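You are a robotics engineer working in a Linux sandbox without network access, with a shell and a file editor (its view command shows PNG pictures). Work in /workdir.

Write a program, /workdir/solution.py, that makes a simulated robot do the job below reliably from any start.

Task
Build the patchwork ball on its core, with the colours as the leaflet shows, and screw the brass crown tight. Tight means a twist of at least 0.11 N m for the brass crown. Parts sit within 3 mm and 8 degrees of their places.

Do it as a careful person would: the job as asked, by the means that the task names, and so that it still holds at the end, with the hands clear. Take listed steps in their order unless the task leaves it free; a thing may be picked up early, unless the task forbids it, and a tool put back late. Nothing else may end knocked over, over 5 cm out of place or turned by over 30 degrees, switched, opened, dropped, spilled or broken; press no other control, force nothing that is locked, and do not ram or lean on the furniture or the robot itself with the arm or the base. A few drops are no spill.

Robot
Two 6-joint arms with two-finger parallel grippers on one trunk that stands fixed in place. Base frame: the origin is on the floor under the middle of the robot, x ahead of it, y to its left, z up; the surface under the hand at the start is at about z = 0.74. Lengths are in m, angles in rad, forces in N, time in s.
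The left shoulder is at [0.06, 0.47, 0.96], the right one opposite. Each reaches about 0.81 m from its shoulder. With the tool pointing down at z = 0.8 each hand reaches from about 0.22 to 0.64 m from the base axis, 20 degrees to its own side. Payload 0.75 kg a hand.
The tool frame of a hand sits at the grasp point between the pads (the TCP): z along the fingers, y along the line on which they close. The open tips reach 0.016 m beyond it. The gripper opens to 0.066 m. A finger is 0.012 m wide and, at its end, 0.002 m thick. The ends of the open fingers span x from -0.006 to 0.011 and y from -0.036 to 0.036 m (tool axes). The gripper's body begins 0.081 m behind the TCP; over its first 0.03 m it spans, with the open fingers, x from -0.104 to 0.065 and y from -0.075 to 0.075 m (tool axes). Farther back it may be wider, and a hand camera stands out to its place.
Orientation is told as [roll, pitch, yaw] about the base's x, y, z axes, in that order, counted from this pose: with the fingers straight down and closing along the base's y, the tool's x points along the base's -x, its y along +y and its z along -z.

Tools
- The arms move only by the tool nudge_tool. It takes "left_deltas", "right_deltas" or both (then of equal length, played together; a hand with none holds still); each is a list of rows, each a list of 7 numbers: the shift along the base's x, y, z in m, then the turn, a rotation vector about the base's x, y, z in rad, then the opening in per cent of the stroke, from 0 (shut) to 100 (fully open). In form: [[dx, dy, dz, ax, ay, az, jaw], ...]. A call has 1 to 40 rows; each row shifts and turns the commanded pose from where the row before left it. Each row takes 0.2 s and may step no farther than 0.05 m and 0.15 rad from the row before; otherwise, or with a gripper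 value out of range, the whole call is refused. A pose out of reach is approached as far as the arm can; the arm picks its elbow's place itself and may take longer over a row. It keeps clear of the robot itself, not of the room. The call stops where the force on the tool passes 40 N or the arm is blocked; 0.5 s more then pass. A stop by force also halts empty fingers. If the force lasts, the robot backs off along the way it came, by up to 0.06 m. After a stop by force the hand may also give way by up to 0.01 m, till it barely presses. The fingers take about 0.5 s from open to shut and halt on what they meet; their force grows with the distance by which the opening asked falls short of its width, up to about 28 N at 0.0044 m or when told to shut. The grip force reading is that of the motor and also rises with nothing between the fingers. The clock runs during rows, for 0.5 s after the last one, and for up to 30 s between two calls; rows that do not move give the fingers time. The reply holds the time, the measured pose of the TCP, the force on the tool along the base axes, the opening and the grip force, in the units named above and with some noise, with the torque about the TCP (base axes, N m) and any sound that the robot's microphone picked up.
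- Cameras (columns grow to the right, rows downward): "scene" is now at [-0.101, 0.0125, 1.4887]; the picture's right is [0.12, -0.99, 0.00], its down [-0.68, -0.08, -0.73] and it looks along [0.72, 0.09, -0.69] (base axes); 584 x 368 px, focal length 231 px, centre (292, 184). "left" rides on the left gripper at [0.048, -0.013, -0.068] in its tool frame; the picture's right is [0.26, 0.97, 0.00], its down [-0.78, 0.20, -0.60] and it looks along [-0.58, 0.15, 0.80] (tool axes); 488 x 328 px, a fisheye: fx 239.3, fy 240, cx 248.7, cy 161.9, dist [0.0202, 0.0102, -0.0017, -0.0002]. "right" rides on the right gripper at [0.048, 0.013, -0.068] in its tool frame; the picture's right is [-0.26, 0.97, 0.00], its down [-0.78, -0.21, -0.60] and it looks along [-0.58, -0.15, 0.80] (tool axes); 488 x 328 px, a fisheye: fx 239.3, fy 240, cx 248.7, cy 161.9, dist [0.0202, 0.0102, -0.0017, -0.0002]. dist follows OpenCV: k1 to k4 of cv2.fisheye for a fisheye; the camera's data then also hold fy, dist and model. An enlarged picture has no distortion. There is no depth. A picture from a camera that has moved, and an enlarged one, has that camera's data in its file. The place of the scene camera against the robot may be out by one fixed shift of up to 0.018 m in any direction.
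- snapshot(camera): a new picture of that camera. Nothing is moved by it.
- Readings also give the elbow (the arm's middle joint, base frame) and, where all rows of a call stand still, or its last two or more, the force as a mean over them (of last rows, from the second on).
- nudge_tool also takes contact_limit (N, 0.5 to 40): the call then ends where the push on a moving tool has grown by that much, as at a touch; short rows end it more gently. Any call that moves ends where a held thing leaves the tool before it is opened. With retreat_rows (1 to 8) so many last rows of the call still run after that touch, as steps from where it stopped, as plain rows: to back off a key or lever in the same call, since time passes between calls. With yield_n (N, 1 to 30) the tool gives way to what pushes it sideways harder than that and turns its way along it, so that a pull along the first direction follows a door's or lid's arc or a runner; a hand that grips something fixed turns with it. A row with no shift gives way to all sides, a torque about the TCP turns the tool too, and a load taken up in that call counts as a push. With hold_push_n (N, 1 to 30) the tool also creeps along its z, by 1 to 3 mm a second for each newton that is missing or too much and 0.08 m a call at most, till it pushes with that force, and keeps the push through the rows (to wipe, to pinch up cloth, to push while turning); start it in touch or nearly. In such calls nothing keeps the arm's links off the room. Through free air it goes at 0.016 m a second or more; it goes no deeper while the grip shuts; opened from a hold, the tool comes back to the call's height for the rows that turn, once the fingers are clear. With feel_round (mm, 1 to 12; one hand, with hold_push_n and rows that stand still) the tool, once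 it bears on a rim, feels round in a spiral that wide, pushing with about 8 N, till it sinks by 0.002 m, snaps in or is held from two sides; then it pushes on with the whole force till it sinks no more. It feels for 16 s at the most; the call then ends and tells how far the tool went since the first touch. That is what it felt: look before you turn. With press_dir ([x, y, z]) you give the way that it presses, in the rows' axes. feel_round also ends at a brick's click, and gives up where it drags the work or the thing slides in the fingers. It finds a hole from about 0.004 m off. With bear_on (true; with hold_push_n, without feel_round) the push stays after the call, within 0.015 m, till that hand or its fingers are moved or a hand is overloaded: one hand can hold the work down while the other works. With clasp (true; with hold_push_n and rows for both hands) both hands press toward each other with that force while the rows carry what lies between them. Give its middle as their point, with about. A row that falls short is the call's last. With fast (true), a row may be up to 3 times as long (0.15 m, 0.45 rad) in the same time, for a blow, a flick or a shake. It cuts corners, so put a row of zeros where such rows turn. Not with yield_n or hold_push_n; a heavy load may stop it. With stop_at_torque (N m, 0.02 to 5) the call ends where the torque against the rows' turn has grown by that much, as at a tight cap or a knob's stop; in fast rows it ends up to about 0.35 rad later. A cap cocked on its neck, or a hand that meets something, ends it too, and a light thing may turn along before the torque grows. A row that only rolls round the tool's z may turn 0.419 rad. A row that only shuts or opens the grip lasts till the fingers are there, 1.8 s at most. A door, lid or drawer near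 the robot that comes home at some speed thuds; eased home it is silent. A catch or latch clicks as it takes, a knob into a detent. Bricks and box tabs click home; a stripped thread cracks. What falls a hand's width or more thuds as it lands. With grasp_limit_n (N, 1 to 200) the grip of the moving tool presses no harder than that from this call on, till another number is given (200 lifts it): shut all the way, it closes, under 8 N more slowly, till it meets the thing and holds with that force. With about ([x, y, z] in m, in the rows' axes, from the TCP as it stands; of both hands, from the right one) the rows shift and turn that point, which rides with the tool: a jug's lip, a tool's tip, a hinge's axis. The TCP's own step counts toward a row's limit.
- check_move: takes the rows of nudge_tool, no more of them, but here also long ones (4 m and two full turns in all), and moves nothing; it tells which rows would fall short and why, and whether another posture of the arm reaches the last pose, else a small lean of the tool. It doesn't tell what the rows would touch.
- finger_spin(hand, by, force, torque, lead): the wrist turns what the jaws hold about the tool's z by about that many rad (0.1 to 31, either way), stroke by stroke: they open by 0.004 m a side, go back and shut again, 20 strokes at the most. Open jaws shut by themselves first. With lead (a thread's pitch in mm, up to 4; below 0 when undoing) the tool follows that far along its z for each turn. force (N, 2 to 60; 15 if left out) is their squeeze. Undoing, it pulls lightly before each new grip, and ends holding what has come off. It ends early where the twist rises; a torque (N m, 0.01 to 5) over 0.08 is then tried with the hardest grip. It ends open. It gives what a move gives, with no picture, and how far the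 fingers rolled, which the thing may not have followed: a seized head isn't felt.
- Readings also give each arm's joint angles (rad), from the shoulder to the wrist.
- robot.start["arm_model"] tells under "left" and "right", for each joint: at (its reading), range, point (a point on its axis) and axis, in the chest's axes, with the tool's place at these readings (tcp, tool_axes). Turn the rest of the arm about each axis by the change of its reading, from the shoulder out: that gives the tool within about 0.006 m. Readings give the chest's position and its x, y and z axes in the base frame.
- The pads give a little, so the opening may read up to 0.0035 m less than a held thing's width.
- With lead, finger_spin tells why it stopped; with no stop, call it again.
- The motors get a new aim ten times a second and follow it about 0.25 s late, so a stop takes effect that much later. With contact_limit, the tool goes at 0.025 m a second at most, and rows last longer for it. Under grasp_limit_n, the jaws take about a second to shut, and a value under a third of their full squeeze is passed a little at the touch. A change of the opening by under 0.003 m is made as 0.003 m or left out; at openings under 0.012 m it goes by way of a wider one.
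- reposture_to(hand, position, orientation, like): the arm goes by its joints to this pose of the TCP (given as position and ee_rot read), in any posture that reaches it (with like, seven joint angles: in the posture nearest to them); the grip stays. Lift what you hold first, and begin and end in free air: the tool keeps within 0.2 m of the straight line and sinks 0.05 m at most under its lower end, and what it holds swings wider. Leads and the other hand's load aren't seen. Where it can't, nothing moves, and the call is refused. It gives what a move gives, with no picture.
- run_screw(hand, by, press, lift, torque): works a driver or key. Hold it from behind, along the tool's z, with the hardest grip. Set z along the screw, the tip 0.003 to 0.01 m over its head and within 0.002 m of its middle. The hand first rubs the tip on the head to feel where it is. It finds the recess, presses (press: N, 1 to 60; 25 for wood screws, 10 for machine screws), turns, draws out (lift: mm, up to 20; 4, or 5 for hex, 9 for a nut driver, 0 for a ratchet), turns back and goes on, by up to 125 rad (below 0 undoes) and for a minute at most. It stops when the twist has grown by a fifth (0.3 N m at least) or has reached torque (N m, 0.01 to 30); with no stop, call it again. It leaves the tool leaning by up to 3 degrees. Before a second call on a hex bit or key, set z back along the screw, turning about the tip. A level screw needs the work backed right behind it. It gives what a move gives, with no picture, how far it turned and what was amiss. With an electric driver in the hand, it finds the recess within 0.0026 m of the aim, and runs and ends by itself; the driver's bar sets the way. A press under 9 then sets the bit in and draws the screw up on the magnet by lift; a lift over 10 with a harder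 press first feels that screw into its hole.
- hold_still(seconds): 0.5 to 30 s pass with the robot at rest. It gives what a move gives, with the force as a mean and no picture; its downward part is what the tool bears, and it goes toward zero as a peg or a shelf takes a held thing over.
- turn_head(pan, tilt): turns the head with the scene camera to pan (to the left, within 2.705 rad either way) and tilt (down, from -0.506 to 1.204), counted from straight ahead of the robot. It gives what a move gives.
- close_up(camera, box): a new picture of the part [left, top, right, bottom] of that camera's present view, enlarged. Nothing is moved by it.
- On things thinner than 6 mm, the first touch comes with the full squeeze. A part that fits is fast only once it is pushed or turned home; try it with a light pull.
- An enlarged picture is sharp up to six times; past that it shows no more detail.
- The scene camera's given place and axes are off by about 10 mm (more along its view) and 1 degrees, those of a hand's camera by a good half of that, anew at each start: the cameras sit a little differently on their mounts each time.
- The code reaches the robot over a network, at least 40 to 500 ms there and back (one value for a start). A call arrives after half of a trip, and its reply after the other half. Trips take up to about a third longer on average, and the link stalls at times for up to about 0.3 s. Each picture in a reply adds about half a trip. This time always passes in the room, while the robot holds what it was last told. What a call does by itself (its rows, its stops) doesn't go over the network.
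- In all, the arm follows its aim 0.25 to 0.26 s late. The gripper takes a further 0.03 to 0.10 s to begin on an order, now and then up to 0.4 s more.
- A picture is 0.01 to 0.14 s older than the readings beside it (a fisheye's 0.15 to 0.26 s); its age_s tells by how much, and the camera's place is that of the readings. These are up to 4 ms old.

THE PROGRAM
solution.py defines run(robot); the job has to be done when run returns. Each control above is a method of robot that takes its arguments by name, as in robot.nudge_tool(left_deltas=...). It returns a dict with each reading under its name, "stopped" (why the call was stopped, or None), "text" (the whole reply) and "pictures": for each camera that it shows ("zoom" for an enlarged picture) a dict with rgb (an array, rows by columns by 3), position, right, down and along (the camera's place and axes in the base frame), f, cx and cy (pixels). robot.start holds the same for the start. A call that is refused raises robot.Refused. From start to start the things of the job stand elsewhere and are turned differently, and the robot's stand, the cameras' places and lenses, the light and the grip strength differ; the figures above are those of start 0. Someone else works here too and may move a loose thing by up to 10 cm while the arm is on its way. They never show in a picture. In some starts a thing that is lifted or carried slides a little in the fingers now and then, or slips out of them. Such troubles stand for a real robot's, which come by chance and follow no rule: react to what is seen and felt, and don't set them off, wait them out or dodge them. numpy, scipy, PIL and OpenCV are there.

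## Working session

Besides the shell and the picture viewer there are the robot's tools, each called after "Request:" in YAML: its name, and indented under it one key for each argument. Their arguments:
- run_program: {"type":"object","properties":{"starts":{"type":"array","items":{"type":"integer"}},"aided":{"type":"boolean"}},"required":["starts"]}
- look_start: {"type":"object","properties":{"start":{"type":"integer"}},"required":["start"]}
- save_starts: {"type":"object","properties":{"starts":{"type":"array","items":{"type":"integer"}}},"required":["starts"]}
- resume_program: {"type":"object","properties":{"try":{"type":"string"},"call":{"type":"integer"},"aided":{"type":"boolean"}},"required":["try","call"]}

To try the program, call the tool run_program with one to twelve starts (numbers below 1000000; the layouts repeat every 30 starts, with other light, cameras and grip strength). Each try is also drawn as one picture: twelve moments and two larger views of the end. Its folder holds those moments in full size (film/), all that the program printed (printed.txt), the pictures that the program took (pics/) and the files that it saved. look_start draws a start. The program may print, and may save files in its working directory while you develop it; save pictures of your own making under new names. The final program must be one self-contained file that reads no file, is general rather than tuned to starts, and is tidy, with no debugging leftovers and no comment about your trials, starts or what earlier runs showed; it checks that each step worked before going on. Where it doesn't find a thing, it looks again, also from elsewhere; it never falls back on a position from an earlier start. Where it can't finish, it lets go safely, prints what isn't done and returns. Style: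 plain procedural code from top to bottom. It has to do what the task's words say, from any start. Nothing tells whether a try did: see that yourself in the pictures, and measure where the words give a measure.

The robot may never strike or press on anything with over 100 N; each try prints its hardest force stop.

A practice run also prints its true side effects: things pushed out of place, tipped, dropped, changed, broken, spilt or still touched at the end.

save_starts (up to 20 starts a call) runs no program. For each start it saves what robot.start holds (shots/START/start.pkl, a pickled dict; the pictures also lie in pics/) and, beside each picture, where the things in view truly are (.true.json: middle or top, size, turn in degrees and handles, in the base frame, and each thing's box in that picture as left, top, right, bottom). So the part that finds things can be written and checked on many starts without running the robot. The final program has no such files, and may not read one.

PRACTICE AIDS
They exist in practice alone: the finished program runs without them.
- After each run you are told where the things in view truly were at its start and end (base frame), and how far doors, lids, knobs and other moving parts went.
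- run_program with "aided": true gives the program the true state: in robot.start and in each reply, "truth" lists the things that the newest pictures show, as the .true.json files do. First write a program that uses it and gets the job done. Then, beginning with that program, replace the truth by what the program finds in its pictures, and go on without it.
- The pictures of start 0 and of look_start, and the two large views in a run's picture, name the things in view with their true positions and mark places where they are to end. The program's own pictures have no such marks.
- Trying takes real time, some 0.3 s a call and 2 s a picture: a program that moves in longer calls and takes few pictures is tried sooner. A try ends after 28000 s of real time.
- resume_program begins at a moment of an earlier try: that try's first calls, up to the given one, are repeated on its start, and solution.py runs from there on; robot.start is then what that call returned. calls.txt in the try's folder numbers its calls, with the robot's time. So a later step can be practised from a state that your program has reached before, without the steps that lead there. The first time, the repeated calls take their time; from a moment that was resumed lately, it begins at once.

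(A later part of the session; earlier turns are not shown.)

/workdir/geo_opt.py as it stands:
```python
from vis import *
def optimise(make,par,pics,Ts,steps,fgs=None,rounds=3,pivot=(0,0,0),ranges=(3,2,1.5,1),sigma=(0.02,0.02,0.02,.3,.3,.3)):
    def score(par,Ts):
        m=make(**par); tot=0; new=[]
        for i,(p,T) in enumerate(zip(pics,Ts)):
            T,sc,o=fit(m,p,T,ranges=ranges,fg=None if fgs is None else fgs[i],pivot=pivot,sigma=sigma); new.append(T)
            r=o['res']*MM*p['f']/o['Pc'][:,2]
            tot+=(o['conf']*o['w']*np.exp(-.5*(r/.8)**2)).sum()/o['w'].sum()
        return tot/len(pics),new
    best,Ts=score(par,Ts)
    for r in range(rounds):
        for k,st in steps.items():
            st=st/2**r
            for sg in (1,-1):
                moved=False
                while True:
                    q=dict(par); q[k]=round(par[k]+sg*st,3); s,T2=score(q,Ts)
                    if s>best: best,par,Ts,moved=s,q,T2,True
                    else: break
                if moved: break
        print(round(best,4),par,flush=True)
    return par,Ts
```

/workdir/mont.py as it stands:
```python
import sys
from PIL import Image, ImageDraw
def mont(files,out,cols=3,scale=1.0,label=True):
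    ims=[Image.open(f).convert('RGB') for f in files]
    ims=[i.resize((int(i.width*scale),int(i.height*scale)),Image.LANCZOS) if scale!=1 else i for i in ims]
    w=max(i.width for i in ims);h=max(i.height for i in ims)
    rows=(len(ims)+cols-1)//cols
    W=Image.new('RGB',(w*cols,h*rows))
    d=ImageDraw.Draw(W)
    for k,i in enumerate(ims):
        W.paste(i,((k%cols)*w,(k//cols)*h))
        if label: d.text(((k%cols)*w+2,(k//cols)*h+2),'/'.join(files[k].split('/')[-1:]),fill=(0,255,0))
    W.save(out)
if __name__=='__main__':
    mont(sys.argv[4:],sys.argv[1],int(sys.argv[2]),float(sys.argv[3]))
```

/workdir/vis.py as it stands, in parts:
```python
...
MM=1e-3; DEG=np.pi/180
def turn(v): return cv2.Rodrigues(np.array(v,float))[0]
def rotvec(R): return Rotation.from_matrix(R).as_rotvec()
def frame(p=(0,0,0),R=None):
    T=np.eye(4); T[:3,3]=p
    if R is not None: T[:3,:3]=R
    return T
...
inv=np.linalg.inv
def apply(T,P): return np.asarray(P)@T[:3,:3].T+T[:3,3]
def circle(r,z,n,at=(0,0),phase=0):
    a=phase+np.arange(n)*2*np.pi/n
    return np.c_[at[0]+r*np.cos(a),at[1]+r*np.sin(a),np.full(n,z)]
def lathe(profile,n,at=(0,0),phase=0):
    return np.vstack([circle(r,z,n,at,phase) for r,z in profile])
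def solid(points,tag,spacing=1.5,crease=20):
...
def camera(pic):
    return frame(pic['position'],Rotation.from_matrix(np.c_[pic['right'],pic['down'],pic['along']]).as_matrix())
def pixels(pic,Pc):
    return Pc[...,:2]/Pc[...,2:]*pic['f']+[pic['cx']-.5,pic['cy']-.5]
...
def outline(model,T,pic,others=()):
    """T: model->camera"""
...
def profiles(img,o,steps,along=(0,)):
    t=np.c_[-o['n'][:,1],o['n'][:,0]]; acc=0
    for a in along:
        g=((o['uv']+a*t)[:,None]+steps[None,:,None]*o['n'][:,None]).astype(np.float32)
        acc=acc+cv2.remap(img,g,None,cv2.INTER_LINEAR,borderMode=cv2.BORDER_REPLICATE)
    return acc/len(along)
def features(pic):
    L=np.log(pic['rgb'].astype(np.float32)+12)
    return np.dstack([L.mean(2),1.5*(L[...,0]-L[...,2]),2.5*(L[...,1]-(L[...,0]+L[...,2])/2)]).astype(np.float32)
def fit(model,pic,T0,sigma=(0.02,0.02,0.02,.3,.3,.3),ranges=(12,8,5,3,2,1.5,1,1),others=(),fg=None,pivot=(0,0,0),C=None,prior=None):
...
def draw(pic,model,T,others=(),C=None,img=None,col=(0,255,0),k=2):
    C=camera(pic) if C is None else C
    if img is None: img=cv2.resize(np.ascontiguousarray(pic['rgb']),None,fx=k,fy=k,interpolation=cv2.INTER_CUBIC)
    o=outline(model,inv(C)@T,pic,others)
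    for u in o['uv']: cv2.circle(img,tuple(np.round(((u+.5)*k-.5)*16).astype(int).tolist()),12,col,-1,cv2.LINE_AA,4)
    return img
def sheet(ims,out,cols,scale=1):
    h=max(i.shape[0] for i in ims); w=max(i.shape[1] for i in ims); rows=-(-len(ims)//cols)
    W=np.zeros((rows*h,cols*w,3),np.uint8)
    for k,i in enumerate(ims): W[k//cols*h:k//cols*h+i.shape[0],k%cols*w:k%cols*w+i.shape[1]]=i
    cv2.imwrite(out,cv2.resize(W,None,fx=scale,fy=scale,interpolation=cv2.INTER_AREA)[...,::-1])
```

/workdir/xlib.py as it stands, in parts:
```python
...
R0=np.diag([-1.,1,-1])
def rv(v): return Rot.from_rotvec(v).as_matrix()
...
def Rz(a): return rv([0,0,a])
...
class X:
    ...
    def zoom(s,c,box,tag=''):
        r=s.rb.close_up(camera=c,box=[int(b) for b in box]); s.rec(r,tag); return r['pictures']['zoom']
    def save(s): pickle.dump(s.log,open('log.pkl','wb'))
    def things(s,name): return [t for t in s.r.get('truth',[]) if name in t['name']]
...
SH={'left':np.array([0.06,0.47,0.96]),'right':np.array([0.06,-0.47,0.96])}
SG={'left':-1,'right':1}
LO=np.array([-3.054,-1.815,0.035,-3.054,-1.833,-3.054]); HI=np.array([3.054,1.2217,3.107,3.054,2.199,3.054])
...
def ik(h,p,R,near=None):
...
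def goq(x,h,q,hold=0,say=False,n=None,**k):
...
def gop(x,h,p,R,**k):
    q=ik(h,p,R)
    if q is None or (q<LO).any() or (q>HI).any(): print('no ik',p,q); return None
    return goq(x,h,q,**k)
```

Request:
run_program:
  starts: [10]
  aided: true

```text
start 10: the program ran to its end; ended at 32 s after 29 calls; force stops 0; side effects: none; picture: runs/008_start10/film.png
truly, at the start (base frame, m): ball core stand middle [0.408, 0.047, 0.81], turned 4.0 degrees; red ball segment middle [0.457, 0.287, 0.773], turned -179.0 degrees; blue ball segment middle [0.549, 0.209, 0.773], turned -179.0 degrees; cream ball segment middle [0.456, 0.367, 0.773], turned -179.0 degrees; red ball segment middle [0.546, 0.369, 0.773], turned -179.0 degrees; blue ball segment middle [0.547, 0.289, 0.773], turned -179.0 degrees; cream ball segment middle [0.459, 0.207, 0.773], turned -179.0 degrees; blue ball segment middle [0.708, -0.146, 0.761], turned 18.0 degrees; cream ball segment middle [0.524, -0.361, 0.761], turned -33.0 degrees; red ball segment middle [0.341, -0.255, 0.761], turned 86.0 degrees; blue ball segment middle [0.286, -0.073, 0.761], turned 93.0 degrees; cream ball segment middle [0.664, -0.263, 0.761], turned -174.0 degrees; red ball segment middle [0.352, -0.147, 0.761], turned -71.0 degrees; gold braid ring middle [0.595, -0.151, 0.768], turned -95.0 degrees; brass crown middle [0.599, -0.004, 0.756], turned 56.0 degrees; ring rest middle [0.595, -0.151, 0.752], turned -95.0 degrees
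truly, at the end (base frame, m): ball core stand middle [0.408, 0.047, 0.81], turned 4.0 degrees; red ball segment middle [0.457, 0.287, 0.773], turned -179.0 degrees; blue ball segment middle [0.549, 0.209, 0.773], turned -179.0 degrees; cream ball segment middle [0.456, 0.367, 0.773], turned -179.0 degrees; red ball segment middle [0.546, 0.369, 0.773], turned -179.0 degrees; blue ball segment middle [0.547, 0.289, 0.773], turned -179.0 degrees; cream ball segment middle [0.459, 0.207, 0.773], turned -179.0 degrees; blue ball segment middle [0.708, -0.146, 0.761], turned 18.0 degrees; cream ball segment middle [0.524, -0.361, 0.761], turned -33.0 degrees; red ball segment middle [0.341, -0.255, 0.761], turned 86.0 degrees; blue ball segment middle [0.286, -0.073, 0.761], turned 93.0 degrees; red ball segment middle [0.352, -0.147, 0.761], turned -71.0 degrees; gold braid ring middle [0.595, -0.151, 0.768], turned -95.0 degrees; brass crown middle [0.599, -0.004, 0.756], turned 56.0 degrees; segment peg board middle [0.516, 0.288, 0.757], turned -89.0 degrees; ring rest middle [0.595, -0.151, 0.752], turned -95.0 degrees
grip t3.6 l [0.3499 0.1995 0.9972] err [-0.1 -0.5 -2.8] [0.3 0.3 0.1] F [7.0, -7.2, 1.5] w 0.066 0.1 
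grip t5.0 r [ 0.3501 -0.198   0.9994] err [ 0.1  2.  -0.6] [ 0.1  0.3 -0.1] F [6.2, 7.8, 0.6] w 0.066 0.0 
grip t6.7 l [0.3497 0.1998 0.9974] err [-0.3 -0.2 -2.6] [0.2 0.2 0.1] F [6.7, -7.2, 1.5] w 0.033 0.1 
grip t8.4 r [ 0.35   -0.1981  0.9994] err [ 0.   1.9 -0.6] [ 0.1  0.3 -0.1] F [6.9, 7.8, 1.5] w 0.033 0.0 
grip t10.0 l [0.3488 0.2002 0.9976] err [-1.2  0.2 -2.4] [0.3 0.5 0.1] F [3.6, -4.6, 0.2] w 0.006 0.0 
grip t11.6 r [ 0.3499 -0.1983  0.9994] err [-0.1  1.7 -0.6] [ 0.1  0.3 -0.1] F [6.9, 7.0, 1.9] w 0.006 0.0 
grip t13.5 l [0.3488 0.2003 0.9979] err [-1.2  0.3 -2.1] [0.2 0.5 0.1] F [4.0, -3.6, -0.1] w 0.0399 0.1 
grip t14.9 r [ 0.3494 -0.1989  0.9996] err [-0.6  1.1 -0.4] [ 0.   0.3 -0.1] F [4.6, 4.5, 0.7] w 0.0657 0.0 
 t19.3 r [ 0.313  -0.0601  0.9985] err [ 3.  -0.1 -1.5] [-0.4  1.7  0.9] F [8.5, 6.6, -0.4] w 0.0657 0.0 
 t20.9 l [0.3195 0.0743 0.9983] err [-0.5  4.3 -1.7] [ 0.5 -0.1 -0.3] F [-6.3, 9.8, -3.4] w 0.0399 0.0 
 t23.7 l [0.3187 0.072  0.9993] err [-1.3  2.  -0.7] [-0.   0.2  0.2] F [-3.6, 6.8, -2.2] w 0.0399 0.1 
 t26.5 l [0.3171 0.0712 0.9997] err [-2.9  1.2 -0.3] [0.2 1.2 0.1] F [-7.4, 10.8, -3.2] w 0.0399 0.1 
 t30.5 l [0.3195 0.0722 0.9994] err [-0.5  2.2 -0.6] [1.6 1.8 0.6] F [-3.2, 3.5, -0.3] w 0.0399 0.1
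```

```bash
cd /workdir; R=$(ls -d runs/* | tail -1); F=($(ls $R/pics/*zoom.png)); python3 mont.py pics/a.png 4 1 ${F[0]} ${F[2]} ${F[4]} ${F[1]} ${F[@]:6}
```

```text
(no output)
```

View /workdir/pics/a.png

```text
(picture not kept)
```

```bash
cd /workdir; cat > g7.py <<'EOF'
from geo_opt import *; import pickle
from xlib import R0,Rot
np.set_printoptions(precision=2,suppress=True,linewidth=160)
L=pickle.load(open('runs/008_start10/log.pkl','rb'))
def fingers(w,xa=-3.5,xb=8.5,t0=2,xc=-16,xd=21,t1=12,zb=-30,y1=0):
    return [solid([[x,s*(w/2+y),z] for x in xs for y in ys for z in [zz]]+[[x,s*(w/2+y),zb] for x in (xc,xd) for y in (y1,t1)],'f',1,95) for s in (-1,1) for xs,ys,zz in [((xa,xb),(0,t0),16)]]
def trim(m,zb=-29):
    for s in m: s['edges']=s['edges'][s['edges'][:,2]>zb*MM]
    return m
V=[]
for t,r in L:
    if t in('own','ownr'):
        h='left' if t=='own' else 'right'; rd=r['rd']; p=r['pictures']['zoom']
        T=frame(rd[h+'_position'],Rot.from_euler('xyz',rd[h+'_ee_rot']).as_matrix()@R0)
        V.append((h,rd[h+'_gripper_width']*1e3,p,inv(T)@camera(p)))
if __name__=='__main__':
  ims=[]
  for h,w,p,C in V:
    print(h,w,C[:3,3]*1e3,p['f'])
    p=dict(p); p['rgb']=(255*(p['rgb']/255.)**.6).astype(np.uint8)
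    ims.append(draw(p,trim(fingers(w)),np.eye(4),C=C)[200:800,100:900])
  sheet([ims[i] for i in (0,2,4,1,3,5)],'pics/a.png',3,.75)
EOF
python3 g7.py
```

```text
left 66.0 [ 47.27 -12.96 -68.53] 247.9
right 66.0 [ 48.25  11.89 -68.24] 247.9
left 33.0 [ 47.33 -12.83 -68.61] 247.9
right 33.0 [ 48.25  11.79 -68.24] 247.9
left 6.0 [ 47.74 -12.56 -68.54] 247.9
right 6.0 [ 48.25  11.79 -68.24] 247.9
```

View /workdir/pics/a.png

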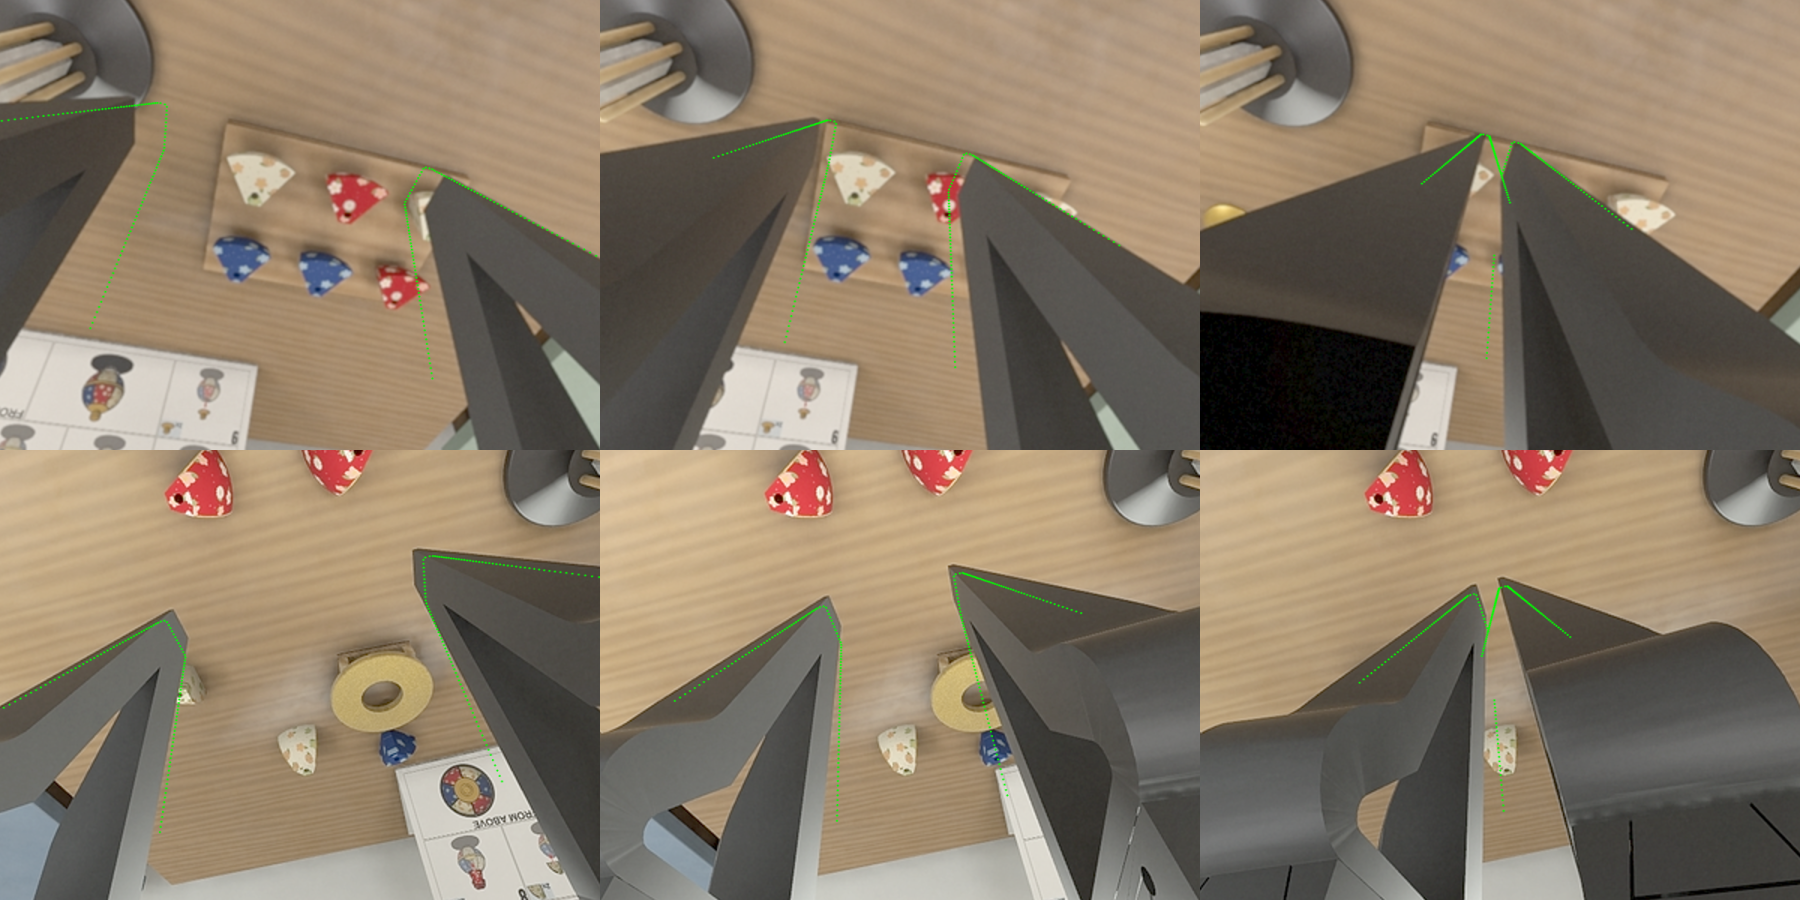

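```bash
cd /workdir; cat > g8.py <<'EOF'
from g7 import *
from scipy.optimize import least_squares
# silhouette points of the fingers from a darkness mask, near the tips
def contour(p):
    g=cv2.GaussianBlur(p['rgb'].astype(np.float32),(0,0),.8); return g
def measure(m,p,C,rg):
    o=outline(m,inv(C),p); F=cv2.GaussianBlur(features(p),(0,0),.8); steps=np.arange(-rg-1,rg+2,.5)
    pr=profiles(F,o,steps,(-1,0,1)); g=np.linalg.norm(pr[:,2:]-pr[:,:-2],axis=2)*(pr[:,2:,0]>pr[:,:-2,0])
    k=g.argmax(1); ok=o['sil']&(g.max(1)>.08)
    return (o['uv']+steps[1:-1][k][:,None]*o['n'])[ok]
names=['xa','xb','t0','xc','xd','t1','y1','dw']; x=np.r_[-3.5,8.5,2,-16,21,12,1,0,np.zeros(12)]
def pose(x,h,C): v=x[8:14] if h=='left' else x[14:]; return frame(C[:3,3]+v[:3]*MM,turn(v[3:]*DEG)@C[:3,:3])
def verts(x,w,s):
    xa,xb,t0,xc,xd,t1,y1,dw=x[:8]; w=w+dw
    return np.array([[a,s*(w/2+y),16] for a in(xa,xb) for y in(0,t0)]+[[a,s*(w/2+y),-30] for a in(xc,xd) for y in(y1,t1)])*MM
x[8:11]=[-5,-1,8]
for rg in (16,10,6,4,3,2,2):
    pts=[measure(trim(fingers(w+x[7],**dict(zip(names[:7],x[:7]))),-22),p,pose(x,h,C),rg) for h,w,p,C in V]
    def res(x):
        r=[]
        for (h,w,p,C),U in zip(V,pts):
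            H=[cv2.convexHull(pixels(p,apply(inv(pose(x,h,C)),verts(x,w,s))).astype(np.float32)) for s in(-1,1)]
            r+=[max(cv2.pointPolygonTest(hh,tuple(map(float,u)),True) for hh in H) for u in U]
        return np.r_[r,x[8:]/np.tile([3,3,3,.3,.3,.3],2),(x[0]+x[1]-5)*3,x[7]*2]
    s=least_squares(res,x,loss='cauchy',f_scale=rg/4,jac=lambda x:np.array([(res(x+.03*e)-res(x-.03*e))/.06 for e in np.eye(len(x))]).T,max_nfev=12); x=s.x
    print(x[:8],x[8:],np.median(abs(s.fun)))
ims=[]
for h,w,p,C in V:
    p=dict(p); p['rgb']=(255*(p['rgb']/255.)**.6).astype(np.uint8)
    ims.append(draw(p,trim(fingers(w+x[7],**dict(zip(names[:7],x[:7])))),np.eye(4),C=pose(x,h,C))[250:750,100:900])
sheet([ims[i] for i in (0,2,4,1,3,5)],'pics/a.png',3,.65)
EOF
python3 g8.py
cat > solution.py <<'EOF'
import sys; sys.path.insert(0,'/workdir')
from xlib import *
def run(robot):
    x=X(robot); rng=np.random.default_rng(0)
    C=np.array(x.things('core')[0]['centre'])
    gop(x,'right',[0.3,-0.35,1.0],R0); gop(x,'left',[0.3,0.35,1.0],R0)
    for h in ('left','right'):
        x.zoom(h,[84,0,412,328],'own'); x.log[-1][1]['rd']=x.r
        az=np.arctan2(*(C-SH[h])[1::-1]); n=0
        for spin in list(np.linspace(-160,160,22)):
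          for k in range(300):
            R=Rz(az)@rv([rng.uniform(-20,20)*D,-rng.uniform(-10,45)*D,0])@Rz(spin*D)@R0
            cam=np.array([0.048,0.013*SG[h],-0.068]); d=np.array([-0.40,-0.12*SG[h],0.9]); d/=np.linalg.norm(d)
            P=C-R@(cam+d*rng.uniform(.2,.27)); q=ik(h,P,R)
            if q is None or (q<LO+.1).any() or (q>HI-.05).any() or q[2]<.45 or P[2]<.915 or q[4]<.3 or abs(q[3])>1: continue
            if (R@d)[2]>-.75: continue
            goq(x,h,q,hold=1); rd=x.r
            Tp,TR=x.pose(h); v=TR.T@(C-Tp)-cam
            u=248+240*np.dot(v,[-.26*SG[h],.97,0])/np.linalg.norm(v); w=162+240*np.dot(v,[-.78,-.2*SG[h],-.6])/np.linalg.norm(v)
            x.zoom(h,[u-105,max(0,w-105),u+105,max(0,w-105)+210],'cal'); x.log[-1][1].update(rd=rd,h=h,qc=q); break
        gop(x,h,[0.3,-0.35*SG[h],1.0],R0)
    x.save()
EOF
```

```text
[ -2.36   7.23   1.93 -21.69  15.67  22.72   5.62  -0.16] [-8.28  1.63 12.85  0.11  0.86 -0.85 -0.63  1.72 -7.3   0.48  0.05  0.27] 0.4532923553281595
[ -2.41   7.43   1.72 -19.75  16.2   23.51   5.01   0.1 ] [-7.48  1.57 14.15 -0.26  0.16 -0.83  1.19  1.32 -7.28  0.32 -0.79  0.14] 0.32545604664773287
[ -2.38   7.39   1.94 -19.9   16.3   23.4    5.05  -0.02] [-7.5   1.8  14.35 -0.16  0.17 -0.71  1.27  0.71 -7.1   0.08 -0.84 -0.03] 0.2308672041455686
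[ -2.4    7.4    2.01 -19.44  16.45  23.33   4.87   0.03] [-7.32  1.99 14.38 -0.07  0.09 -0.63  1.47  1.02 -7.14  0.21 -0.92  0.05] 0.26233271064990915
[ -2.38   7.37   2.05 -19.59  16.51  23.24   4.96  -0.04] [-7.33  1.95 14.5  -0.09  0.05 -0.65  1.52  0.94 -7.02  0.17 -0.98  0.04] 0.10642386946054402
[ -2.38   7.38   2.08 -19.39  16.45  23.34   4.87  -0.05] [-7.32  2.08 14.5  -0.03  0.06 -0.6   1.42  0.98 -7.06  0.2  -0.9   0.04] 0.08206674105277732
[ -2.38   7.38   2.05 -19.42  16.55  23.18   4.9   -0.03] [-7.28  2.03 14.48 -0.06  0.03 -0.62  1.57  0.96 -7.    0.18 -1.01  0.05] 0.05364363748674077
```

View /workdir/pics/a.png

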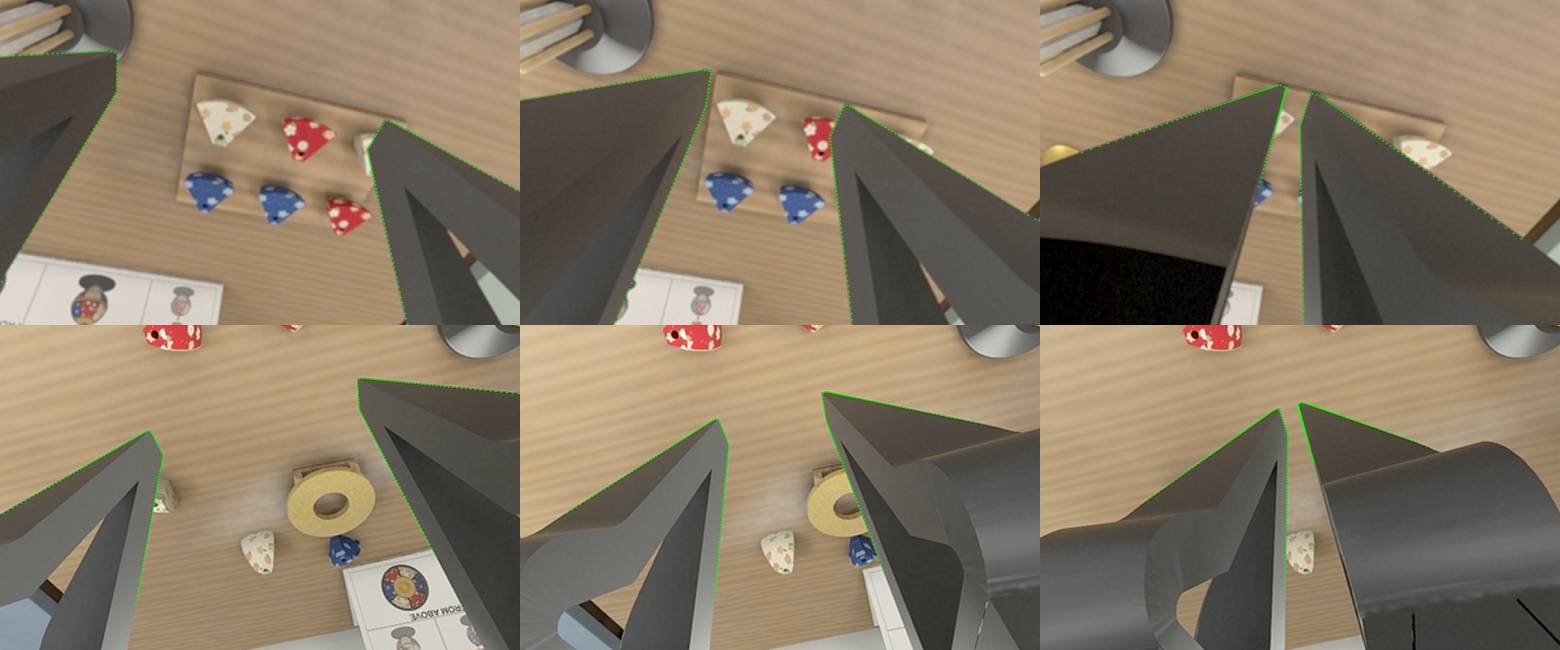

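Request:
run_program:
  starts: [10,29]
  aided: true

```text
start 10: the program ran to its end; ended at 131 s after 95 calls; force stops 0; side effects: none; picture: runs/009_start10/film.png
truly, at the start (base frame, m): ball core stand middle [0.408, 0.047, 0.81], turned 4.0 degrees; red ball segment middle [0.457, 0.287, 0.773], turned -179.0 degrees; blue ball segment middle [0.549, 0.209, 0.773], turned -179.0 degrees; cream ball segment middle [0.456, 0.367, 0.773], turned -179.0 degrees; red ball segment middle [0.546, 0.369, 0.773], turned -179.0 degrees; blue ball segment middle [0.547, 0.289, 0.773], turned -179.0 degrees; cream ball segment middle [0.459, 0.207, 0.773], turned -179.0 degrees; blue ball segment middle [0.708, -0.146, 0.761], turned 18.0 degrees; cream ball segment middle [0.524, -0.361, 0.761], turned -33.0 degrees; red ball segment middle [0.341, -0.255, 0.761], turned 86.0 degrees; blue ball segment middle [0.286, -0.073, 0.761], turned 93.0 degrees; cream ball segment middle [0.664, -0.263, 0.761], turned -174.0 degrees; red ball segment middle [0.352, -0.147, 0.761], turned -71.0 degrees; gold braid ring middle [0.595, -0.151, 0.768], turned -95.0 degrees; brass crown middle [0.599, -0.004, 0.756], turned 56.0 degrees; ring rest middle [0.595, -0.151, 0.752], turned -95.0 degrees
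truly, at the end (base frame, m): ball core stand middle [0.408, 0.047, 0.81], turned 4.0 degrees; red ball segment middle [0.457, 0.287, 0.773], turned -179.0 degrees; blue ball segment middle [0.549, 0.209, 0.773], turned -179.0 degrees; cream ball segment middle [0.456, 0.367, 0.773], turned -179.0 degrees; red ball segment middle [0.546, 0.369, 0.773], turned -179.0 degrees; blue ball segment middle [0.547, 0.289, 0.773], turned -179.0 degrees; cream ball segment middle [0.459, 0.207, 0.773], turned -179.0 degrees; blue ball segment middle [0.708, -0.146, 0.761], turned 18.0 degrees; cream ball segment middle [0.524, -0.361, 0.761], turned -33.0 degrees; red ball segment middle [0.341, -0.255, 0.761], turned 86.0 degrees; blue ball segment middle [0.286, -0.073, 0.761], turned 93.0 degrees; cream ball segment middle [0.664, -0.263, 0.761], turned -174.0 degrees; red ball segment middle [0.352, -0.147, 0.761], turned -71.0 degrees; gold braid ring middle [0.595, -0.151, 0.768], turned -95.0 degrees; brass crown middle [0.599, -0.004, 0.756], turned 56.0 degrees; segment peg board middle [0.516, 0.288, 0.757], turned -89.0 degrees

start 29: the program ran to its end; ended at 107 s after 95 calls; force stops 0; side effects: none; picture: runs/009_start29/film.png
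truly, at the start (base frame, m): ball core stand middle [0.432, 0.063, 0.81], turned -138.0 degrees; red ball segment middle [0.384, 0.304, 0.773], turned -166.0 degrees; blue ball segment middle [0.491, 0.249, 0.773], turned -166.0 degrees; cream ball segment middle [0.364, 0.382, 0.773], turned -166.0 degrees; red ball segment middle [0.451, 0.404, 0.773], turned -166.0 degrees; blue ball segment middle [0.471, 0.327, 0.773], turned -166.0 degrees; cream ball segment middle [0.404, 0.227, 0.773], turned -166.0 degrees; blue ball segment middle [0.64, -0.045, 0.761], turned 1.0 degrees; cream ball segment middle [0.547, -0.137, 0.761], turned -5.0 degrees; red ball segment middle [0.422, -0.069, 0.761], turned 13.0 degrees; blue ball segment middle [0.594, -0.262, 0.761], turned -45.0 degrees; cream ball segment middle [0.534, -0.431, 0.761], turned 104.0 degrees; red ball segment middle [0.47, -0.211, 0.761], turned -95.0 degrees; gold braid ring middle [0.665, -0.15, 0.768], turned -90.0 degrees; brass crown middle [0.594, 0.04, 0.756], turned -95.0 degrees; segment peg board middle [0.441, 0.319, 0.757], turned -76.0 degrees
truly, at the end (base frame, m): ball core stand middle [0.432, 0.063, 0.81], turned -138.0 degrees; red ball segment middle [0.384, 0.304, 0.773], turned -166.0 degrees; blue ball segment middle [0.491, 0.249, 0.773], turned -166.0 degrees; cream ball segment middle [0.364, 0.382, 0.773], turned -166.0 degrees; red ball segment middle [0.451, 0.404, 0.773], turned -166.0 degrees; blue ball segment middle [0.471, 0.327, 0.773], turned -166.0 degrees; cream ball segment middle [0.404, 0.227, 0.773], turned -166.0 degrees; blue ball segment middle [0.64, -0.045, 0.761], turned 1.0 degrees; cream ball segment middle [0.547, -0.137, 0.761], turned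 -5.0 degrees; red ball segment middle [0.422, -0.069, 0.761], turned 13.0 degrees; blue ball segment middle [0.594, -0.262, 0.761], turned -45.0 degrees; cream ball segment middle [0.534, -0.431, 0.761], turned 104.0 degrees; red ball segment middle [0.47, -0.211, 0.761], turned -95.0 degrees; gold braid ring middle [0.665, -0.15, 0.768], turned -90.0 degrees; brass crown middle [0.594, 0.04, 0.756], turned -95.0 degrees; segment peg board middle [0.441, 0.319, 0.757], turned -76.0 degrees
```

```bash
cd /workdir; cat >> vis.py <<'EOF'
def edge_maps(pic,k,fg=None):
    F=cv2.GaussianBlur(cv2.resize(features(pic),None,fx=1/k,fy=1/k,interpolation=cv2.INTER_AREA),(0,0),.7)
    gx,gy=cv2.Sobel(F,cv2.CV_32F,1,0)/4,cv2.Sobel(F,cv2.CV_32F,0,1)/4
    if fg is not None:
        f=cv2.GaussianBlur(cv2.resize(fg,None,fx=1/k,fy=1/k,interpolation=cv2.INTER_AREA),(0,0),1.2)
        fx,fy=cv2.Sobel(f,cv2.CV_32F,1,0)/4,cv2.Sobel(f,cv2.CV_32F,0,1)/4
    maps=[]
    for a in np.arange(16)*np.pi/8:
        c,s=np.cos(a),np.sin(a)
        g=((gx*c+gy*s)**2).sum(2); t=((gy*c-gx*s)**2).sum(2); m=g/(g+2*t+0.12**2)
        m=cv2.GaussianBlur(cv2.dilate(m.astype(np.float32),np.ones((3,3))),(0,0),.8)
        maps.append((m,m) if fg is None else (.5*m,m*(.15+.85*cv2.dilate(np.clip(-3*(fx*c+fy*s),0,1).astype(np.float32),np.ones((3,3))))))
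    return np.array(maps)
def search(model,pic,poses,reach,others=(),fg=None,pivot=(0,0,0),C=None,keep=4,k=4):
    C=camera(pic) if C is None else C
    depth=apply(inv(C)@poses[0],pivot)[2]; n=int(reach*pic['f']/depth/k)+1
    maps=np.pad(edge_maps(pic,k,fg),((0,0),(0,0),(n+1,n+1),(n+1,n+1)),constant_values=.1); found=[]
    for T in poses:
        o=outline(model,inv(C)@T,pic,others)
        if len(o['uv'])<10: continue
        st=max(1,len(o['uv'])//200); uv=np.round((o['uv'][::st]+.5)/k+.5).astype(int); w=o['w'][::st]
        b=np.round(np.arctan2(o['n'][::st,1],o['n'][::st,0])*8/np.pi).astype(int)%16
        S=sum(wi*maps[bi,int(si),v:v+2*n+1,u:u+2*n+1] for (u,v),bi,si,wi in zip(uv,b,o['sil'][::st],w))/w.sum()
        for v,u in zip(*np.nonzero((S==cv2.dilate(S,np.ones((5,5))))&(S>.85*S.max()))):
            pc=apply(inv(C)@T,pivot); q=pc+np.r_[u-n,v-n,0]*k*pc[2]/pic['f']
            a=np.cross(pc,q)/np.linalg.norm(pc)/np.linalg.norm(q)
            found.append((S[v,u],frame(C[:3,:3]@(q-pc))@T))
    found.sort(key=lambda f:-f[0])
    return [T for s,T in found[:keep]]
def core_model():
    c=1/np.cos(30*DEG)
    m=[solid(lathe([(60,0),(60,6.7)],72),'base',3),solid(lathe([(28.75,35),(28.75,35.5)],48),'cup',3),
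       solid(lathe([(10.55*c,35.5),(10.55*c,122.1),(7.05*c,128.1)],6,phase=30*DEG),'hex',1.5),
       solid(lathe([(2.9,128.1),(2.9,138.9),(2.3,139.5)],16),'screw',1.5,30)]
    return m+[solid(lathe([(3.1,35.5),(3.1,124),(1.05,127.15)],12,(x,y)),'dowel',2.5,50) for x,y,_ in circle(19.65,0,6)]
def finger_model(w):
    m=[solid([[x,s*(w/MM/2+y),16] for x in(-2.4,7.4) for y in(0,2.05)]+[[x,s*(w/MM/2+y),-45] for x in(-25,19.5) for y in(6.5,30.1)],'f',1.5,120) for s in(-1,1)]
    for s in m: s['edges']=s['edges'][s['edges'][:,2]>-0.022]
    return m
def mount(pic,tool,w):
    C=inv(tool)@camera(pic); m=finger_model(w); dark=(features(pic)[...,0]); fg=np.clip((np.percentile(dark,75)-dark)/.5,0,1).astype(np.float32)
    c=[]
    for d in (-.016,-.008,0,.008,.016):
        for T in search(m,pic,[frame(C[:3,2]*d)],.012,fg=fg,C=C,keep=1):
            c.append(fit(m,pic,T,sigma=(.01,.01,.01,.012,.012,.012),ranges=(8,5,3,2,1.5,1),fg=fg,C=C,pivot=C[:3,3],prior=np.eye(4)))
    T,sc,o=max(c,key=lambda a:a[1])
    return inv(T)@C,sc,o
EOF
cat > c1.py <<'EOF'
from vis import *; import pickle,sys,time
from xlib import R0,Rot,ik,qread
np.set_printoptions(precision=2,suppress=True,linewidth=160)
run,core,yaw={'10':('runs/009_start10',[0.408,0.047,0.74],4),'29':('runs/009_start29',[0.432,0.063,0.74],-138)}[sys.argv[1]]
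L=pickle.load(open(run+'/log.pkl','rb')); m=core_model(); out=[]; ims=[]; M={}; hs=['left','right']
tool=lambda rd,h:frame(rd[h+'_position'],Rot.from_euler('xyz',rd[h+'_ee_rot']).as_matrix()@R0)
for t,r in L:
    if t=='own':
        h=hs.pop(0); p=r['pictures']['zoom']; T=tool(r['rd'],h); M[h],sc,o=mount(p,T,r['rd'][h+'_gripper_width']); C0=inv(T)@camera(p)
        print(h,'mount',sc,M[h][:3,3]*1e3,(M[h][:3,3]-C0[:3,3])*1e3,rotvec(M[h][:3,:3]@C0[:3,:3].T)/DEG,np.sqrt(np.diag(o['cov']))*1e3); M[h+'0']=C0
    if t=='cal':
        h=r['h']; p=r['pictures']['zoom']; C=camera(p)@inv(M[h+'0'])@M[h]; T0=frame(core,Rz(yaw*DEG)); t0=time.time()
        oth=[(finger_model(.066),inv(M[h]))]
        cs=search(m,p,[frame(C[:3,2]*d)@T0@frame(R=turn([a,b,0])) for d in(-.008,.008) for a in(-.04,.04) for b in(-.04,.04)],.03,oth,pivot=(0,0,.07),C=C,keep=3)
        T,sc,o=max([fit(m,p,T,sigma=(.02,.02,.02,.1,.1,.1),ranges=(8,5,3,2,1.5,1,1),others=oth,pivot=(0,0,.07),C=C) for T in cs],key=lambda a:a[1])
        out.append(dict(h=h,rd=r['rd'],qc=r['qc'],Tc=inv(C)@T,sc=sc,cov=o['cov'],cam=camera(p),C=C)); ims.append(draw(p,m,T,oth,C=C,k=1))
        print(h[0],round(sc,2),(apply(T,[0,0,.1])-apply(T0,[0,0,.1]))*1e3,rotvec(T[:3,:3]@T0[:3,:3].T)/DEG,round(time.time()-t0,1)) if sys.argv[1]=='10' else 0
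pickle.dump((out,M,core,yaw),open(f'cal{sys.argv[1]}.pkl','wb')); sheet(ims,f'pics/cal{sys.argv[1]}.png',9,.4)
EOF
python3 c1.py 10 & python3 c1.py 29 > c29.txt; wait; cat c29.txt
```

```text
left mount 0.7198035448716752 [ 40.28 -10.14 -54.  ] [-8.83  2.02 13.93] [ 0.12  0.25 -0.42] [0.53 0.91 0.57 7.73 7.82 5.39]
l 0.7 [ 1.51 -4.99 -4.21] [ 0.11 -2.96  0.64] 0.3
l 0.73 [-0.82 -6.67 -1.09] [-0.   -2.48  0.05] 0.3
l 0.72 [ 0.94 -3.81 -5.17] [ 0.67 -2.7   1.01] 0.3
l 0.72 [ 3.69 -6.39 -4.2 ] [ 0.34 -2.94  0.66] 0.3
l 0.72 [ -4.35 -14.04   0.92] [-0.57 -2.05 -1.11] 0.5
l 0.73 [ 1.28 -8.14 -1.86] [ 0.03 -2.87  0.15] 0.4
l 0.72 [ -0.29 -10.06   0.7 ] [-0.16 -2.63 -0.07] 0.4
l 0.72 [ 3.63 -7.98 -1.73] [ 0.23 -2.88  0.59] 0.3
l 0.74 [  5.57 -10.81  -0.99] [-0.08 -2.93  0.05] 0.3
l 0.73 [ 6.71 -6.46 -5.38] [ 0.75 -2.95  1.24] 0.4
l 0.74 [ 3.9  -9.33 -0.85] [-0.09 -2.98 -0.05] 0.4
l 0.74 [ 6.17 -6.26 -3.9 ] [ 0.61 -2.94  0.81] 0.7
l 0.73 [ 7.14 -7.89 -0.03] [ 0.15 -2.86  0.45] 0.7
l 0.72 [ 7.72 -1.35 -2.77] [ 1.23 -2.46  1.18] 0.4
l 0.73 [ 6.59 -7.23  2.7 ] [ 0.08 -2.46  0.27] 0.4
l 0.7 [ 6.5  -6.79  1.14] [ 0.01 -2.49  0.13] 0.4
l 0.73 [ 3.77 -6.18  2.13] [-0.   -2.3   0.02] 0.5
l 0.73 [ 5.37  4.43 -4.4 ] [ 1.7  -1.98  1.08] 0.6
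l 0.72 [ 2.77 -7.    0.45] [-0.32 -2.45 -0.29] 0.4
l 0.71 [ 6.13 -4.63 -2.29] [-0.07 -2.61  0.65] 0.4
l 0.71 [ 3.28  1.35 -7.19] [ 1.42 -2.21  1.26] 0.4
l 0.71 [ 1.24  1.29 -6.95] [ 1.46 -2.18  1.29] 0.3
right mount 0.757550972097301 [ 49.1   12.56 -75.81] [ 0.94  0.48 -7.63] [ 0.15 -0.44 -0.06] [0.54 0.99 0.7  8.66 7.98 5.93]
r 0.74 [ 6.52 -4.1  -0.19] [-2.24 -1.53  1.48] 0.3
r 0.75 [ 6.13 -9.61 -1.62] [-2.39 -0.85  1.09] 0.4
r 0.74 [ 0.97 -8.22 -7.21] [-2.67 -0.41  2.22] 0.4
r 0.74 [ 5.45 -5.65 -3.69] [-2.66 -0.93  2.03] 0.4
r 0.76 [ 0.84 -2.41 -7.19] [-2.76 -0.44  2.69] 0.5
r 0.75 [  4.81 -10.34  -6.07] [-2.94 -0.36  1.66] 0.4
r 0.75 [ 1.05 -6.11 -7.61] [-2.94 -0.26  2.6 ] 0.3
r 0.74 [ 1.91 -6.98 -7.01] [-3.1  -0.33  2.33] 0.4
r 0.76 [-3.44 -2.32 -9.  ] [-2.77 -0.2   3.26] 0.4
r 0.75 [-0.65 -5.15 -9.7 ] [-3.06 -0.3   2.71] 0.3
r 0.74 [ 0.84 -3.78 -6.58] [-3.08 -0.71  2.45] 0.4
r 0.75 [ 2.51 -7.32 -6.88] [-3.13 -0.81  1.92] 0.3
r 0.75 [-1.36 -5.73 -8.44] [-2.99 -0.62  2.21] 0.3
r 0.75 [ 3.   -5.38 -4.93] [-2.98 -1.12  1.93] 0.3
r 0.74 [ 4.11 -4.42 -1.65] [-2.86 -1.45  1.31] 0.5
r 0.74 [-0.49 -8.08 -7.71] [-2.9  -0.63  1.55] 0.3
r 0.74 [ 4.11 -5.46 -2.45] [-2.69 -1.51  1.15] 0.3
r 0.76 [-1.08 -4.78 -6.52] [-2.7  -0.98  1.99] 0.3
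r 0.75 [ -4.24  -7.9  -10.16] [-2.6  -0.45  2.11] 0.3
r 0.75 [ -5.11  -5.81 -11.51] [-2.52 -0.5   2.49] 0.3
r 0.75 [ 4.04 -5.93 -3.63] [-2.53 -1.42  1.41] 0.3
r 0.75 [ 4.3  -5.45 -4.33] [-2.52 -1.41  1.6 ] 0.4
left mount 0.7376701487115036 [ 51.5  -16.24 -71.39] [ 3.66 -3.81 -3.72] [ 0.19 -0.15 -0.36] [0.55 0.99 0.71 8.47 8.14 6.48]
right mount 0.7283879674478145 [ 47.63  11.04 -70.93] [ 0.51 -0.88 -3.07] [-0.24 -0.14  0.38] [0.51 0.98 0.65 8.51 7.65 5.89]
```

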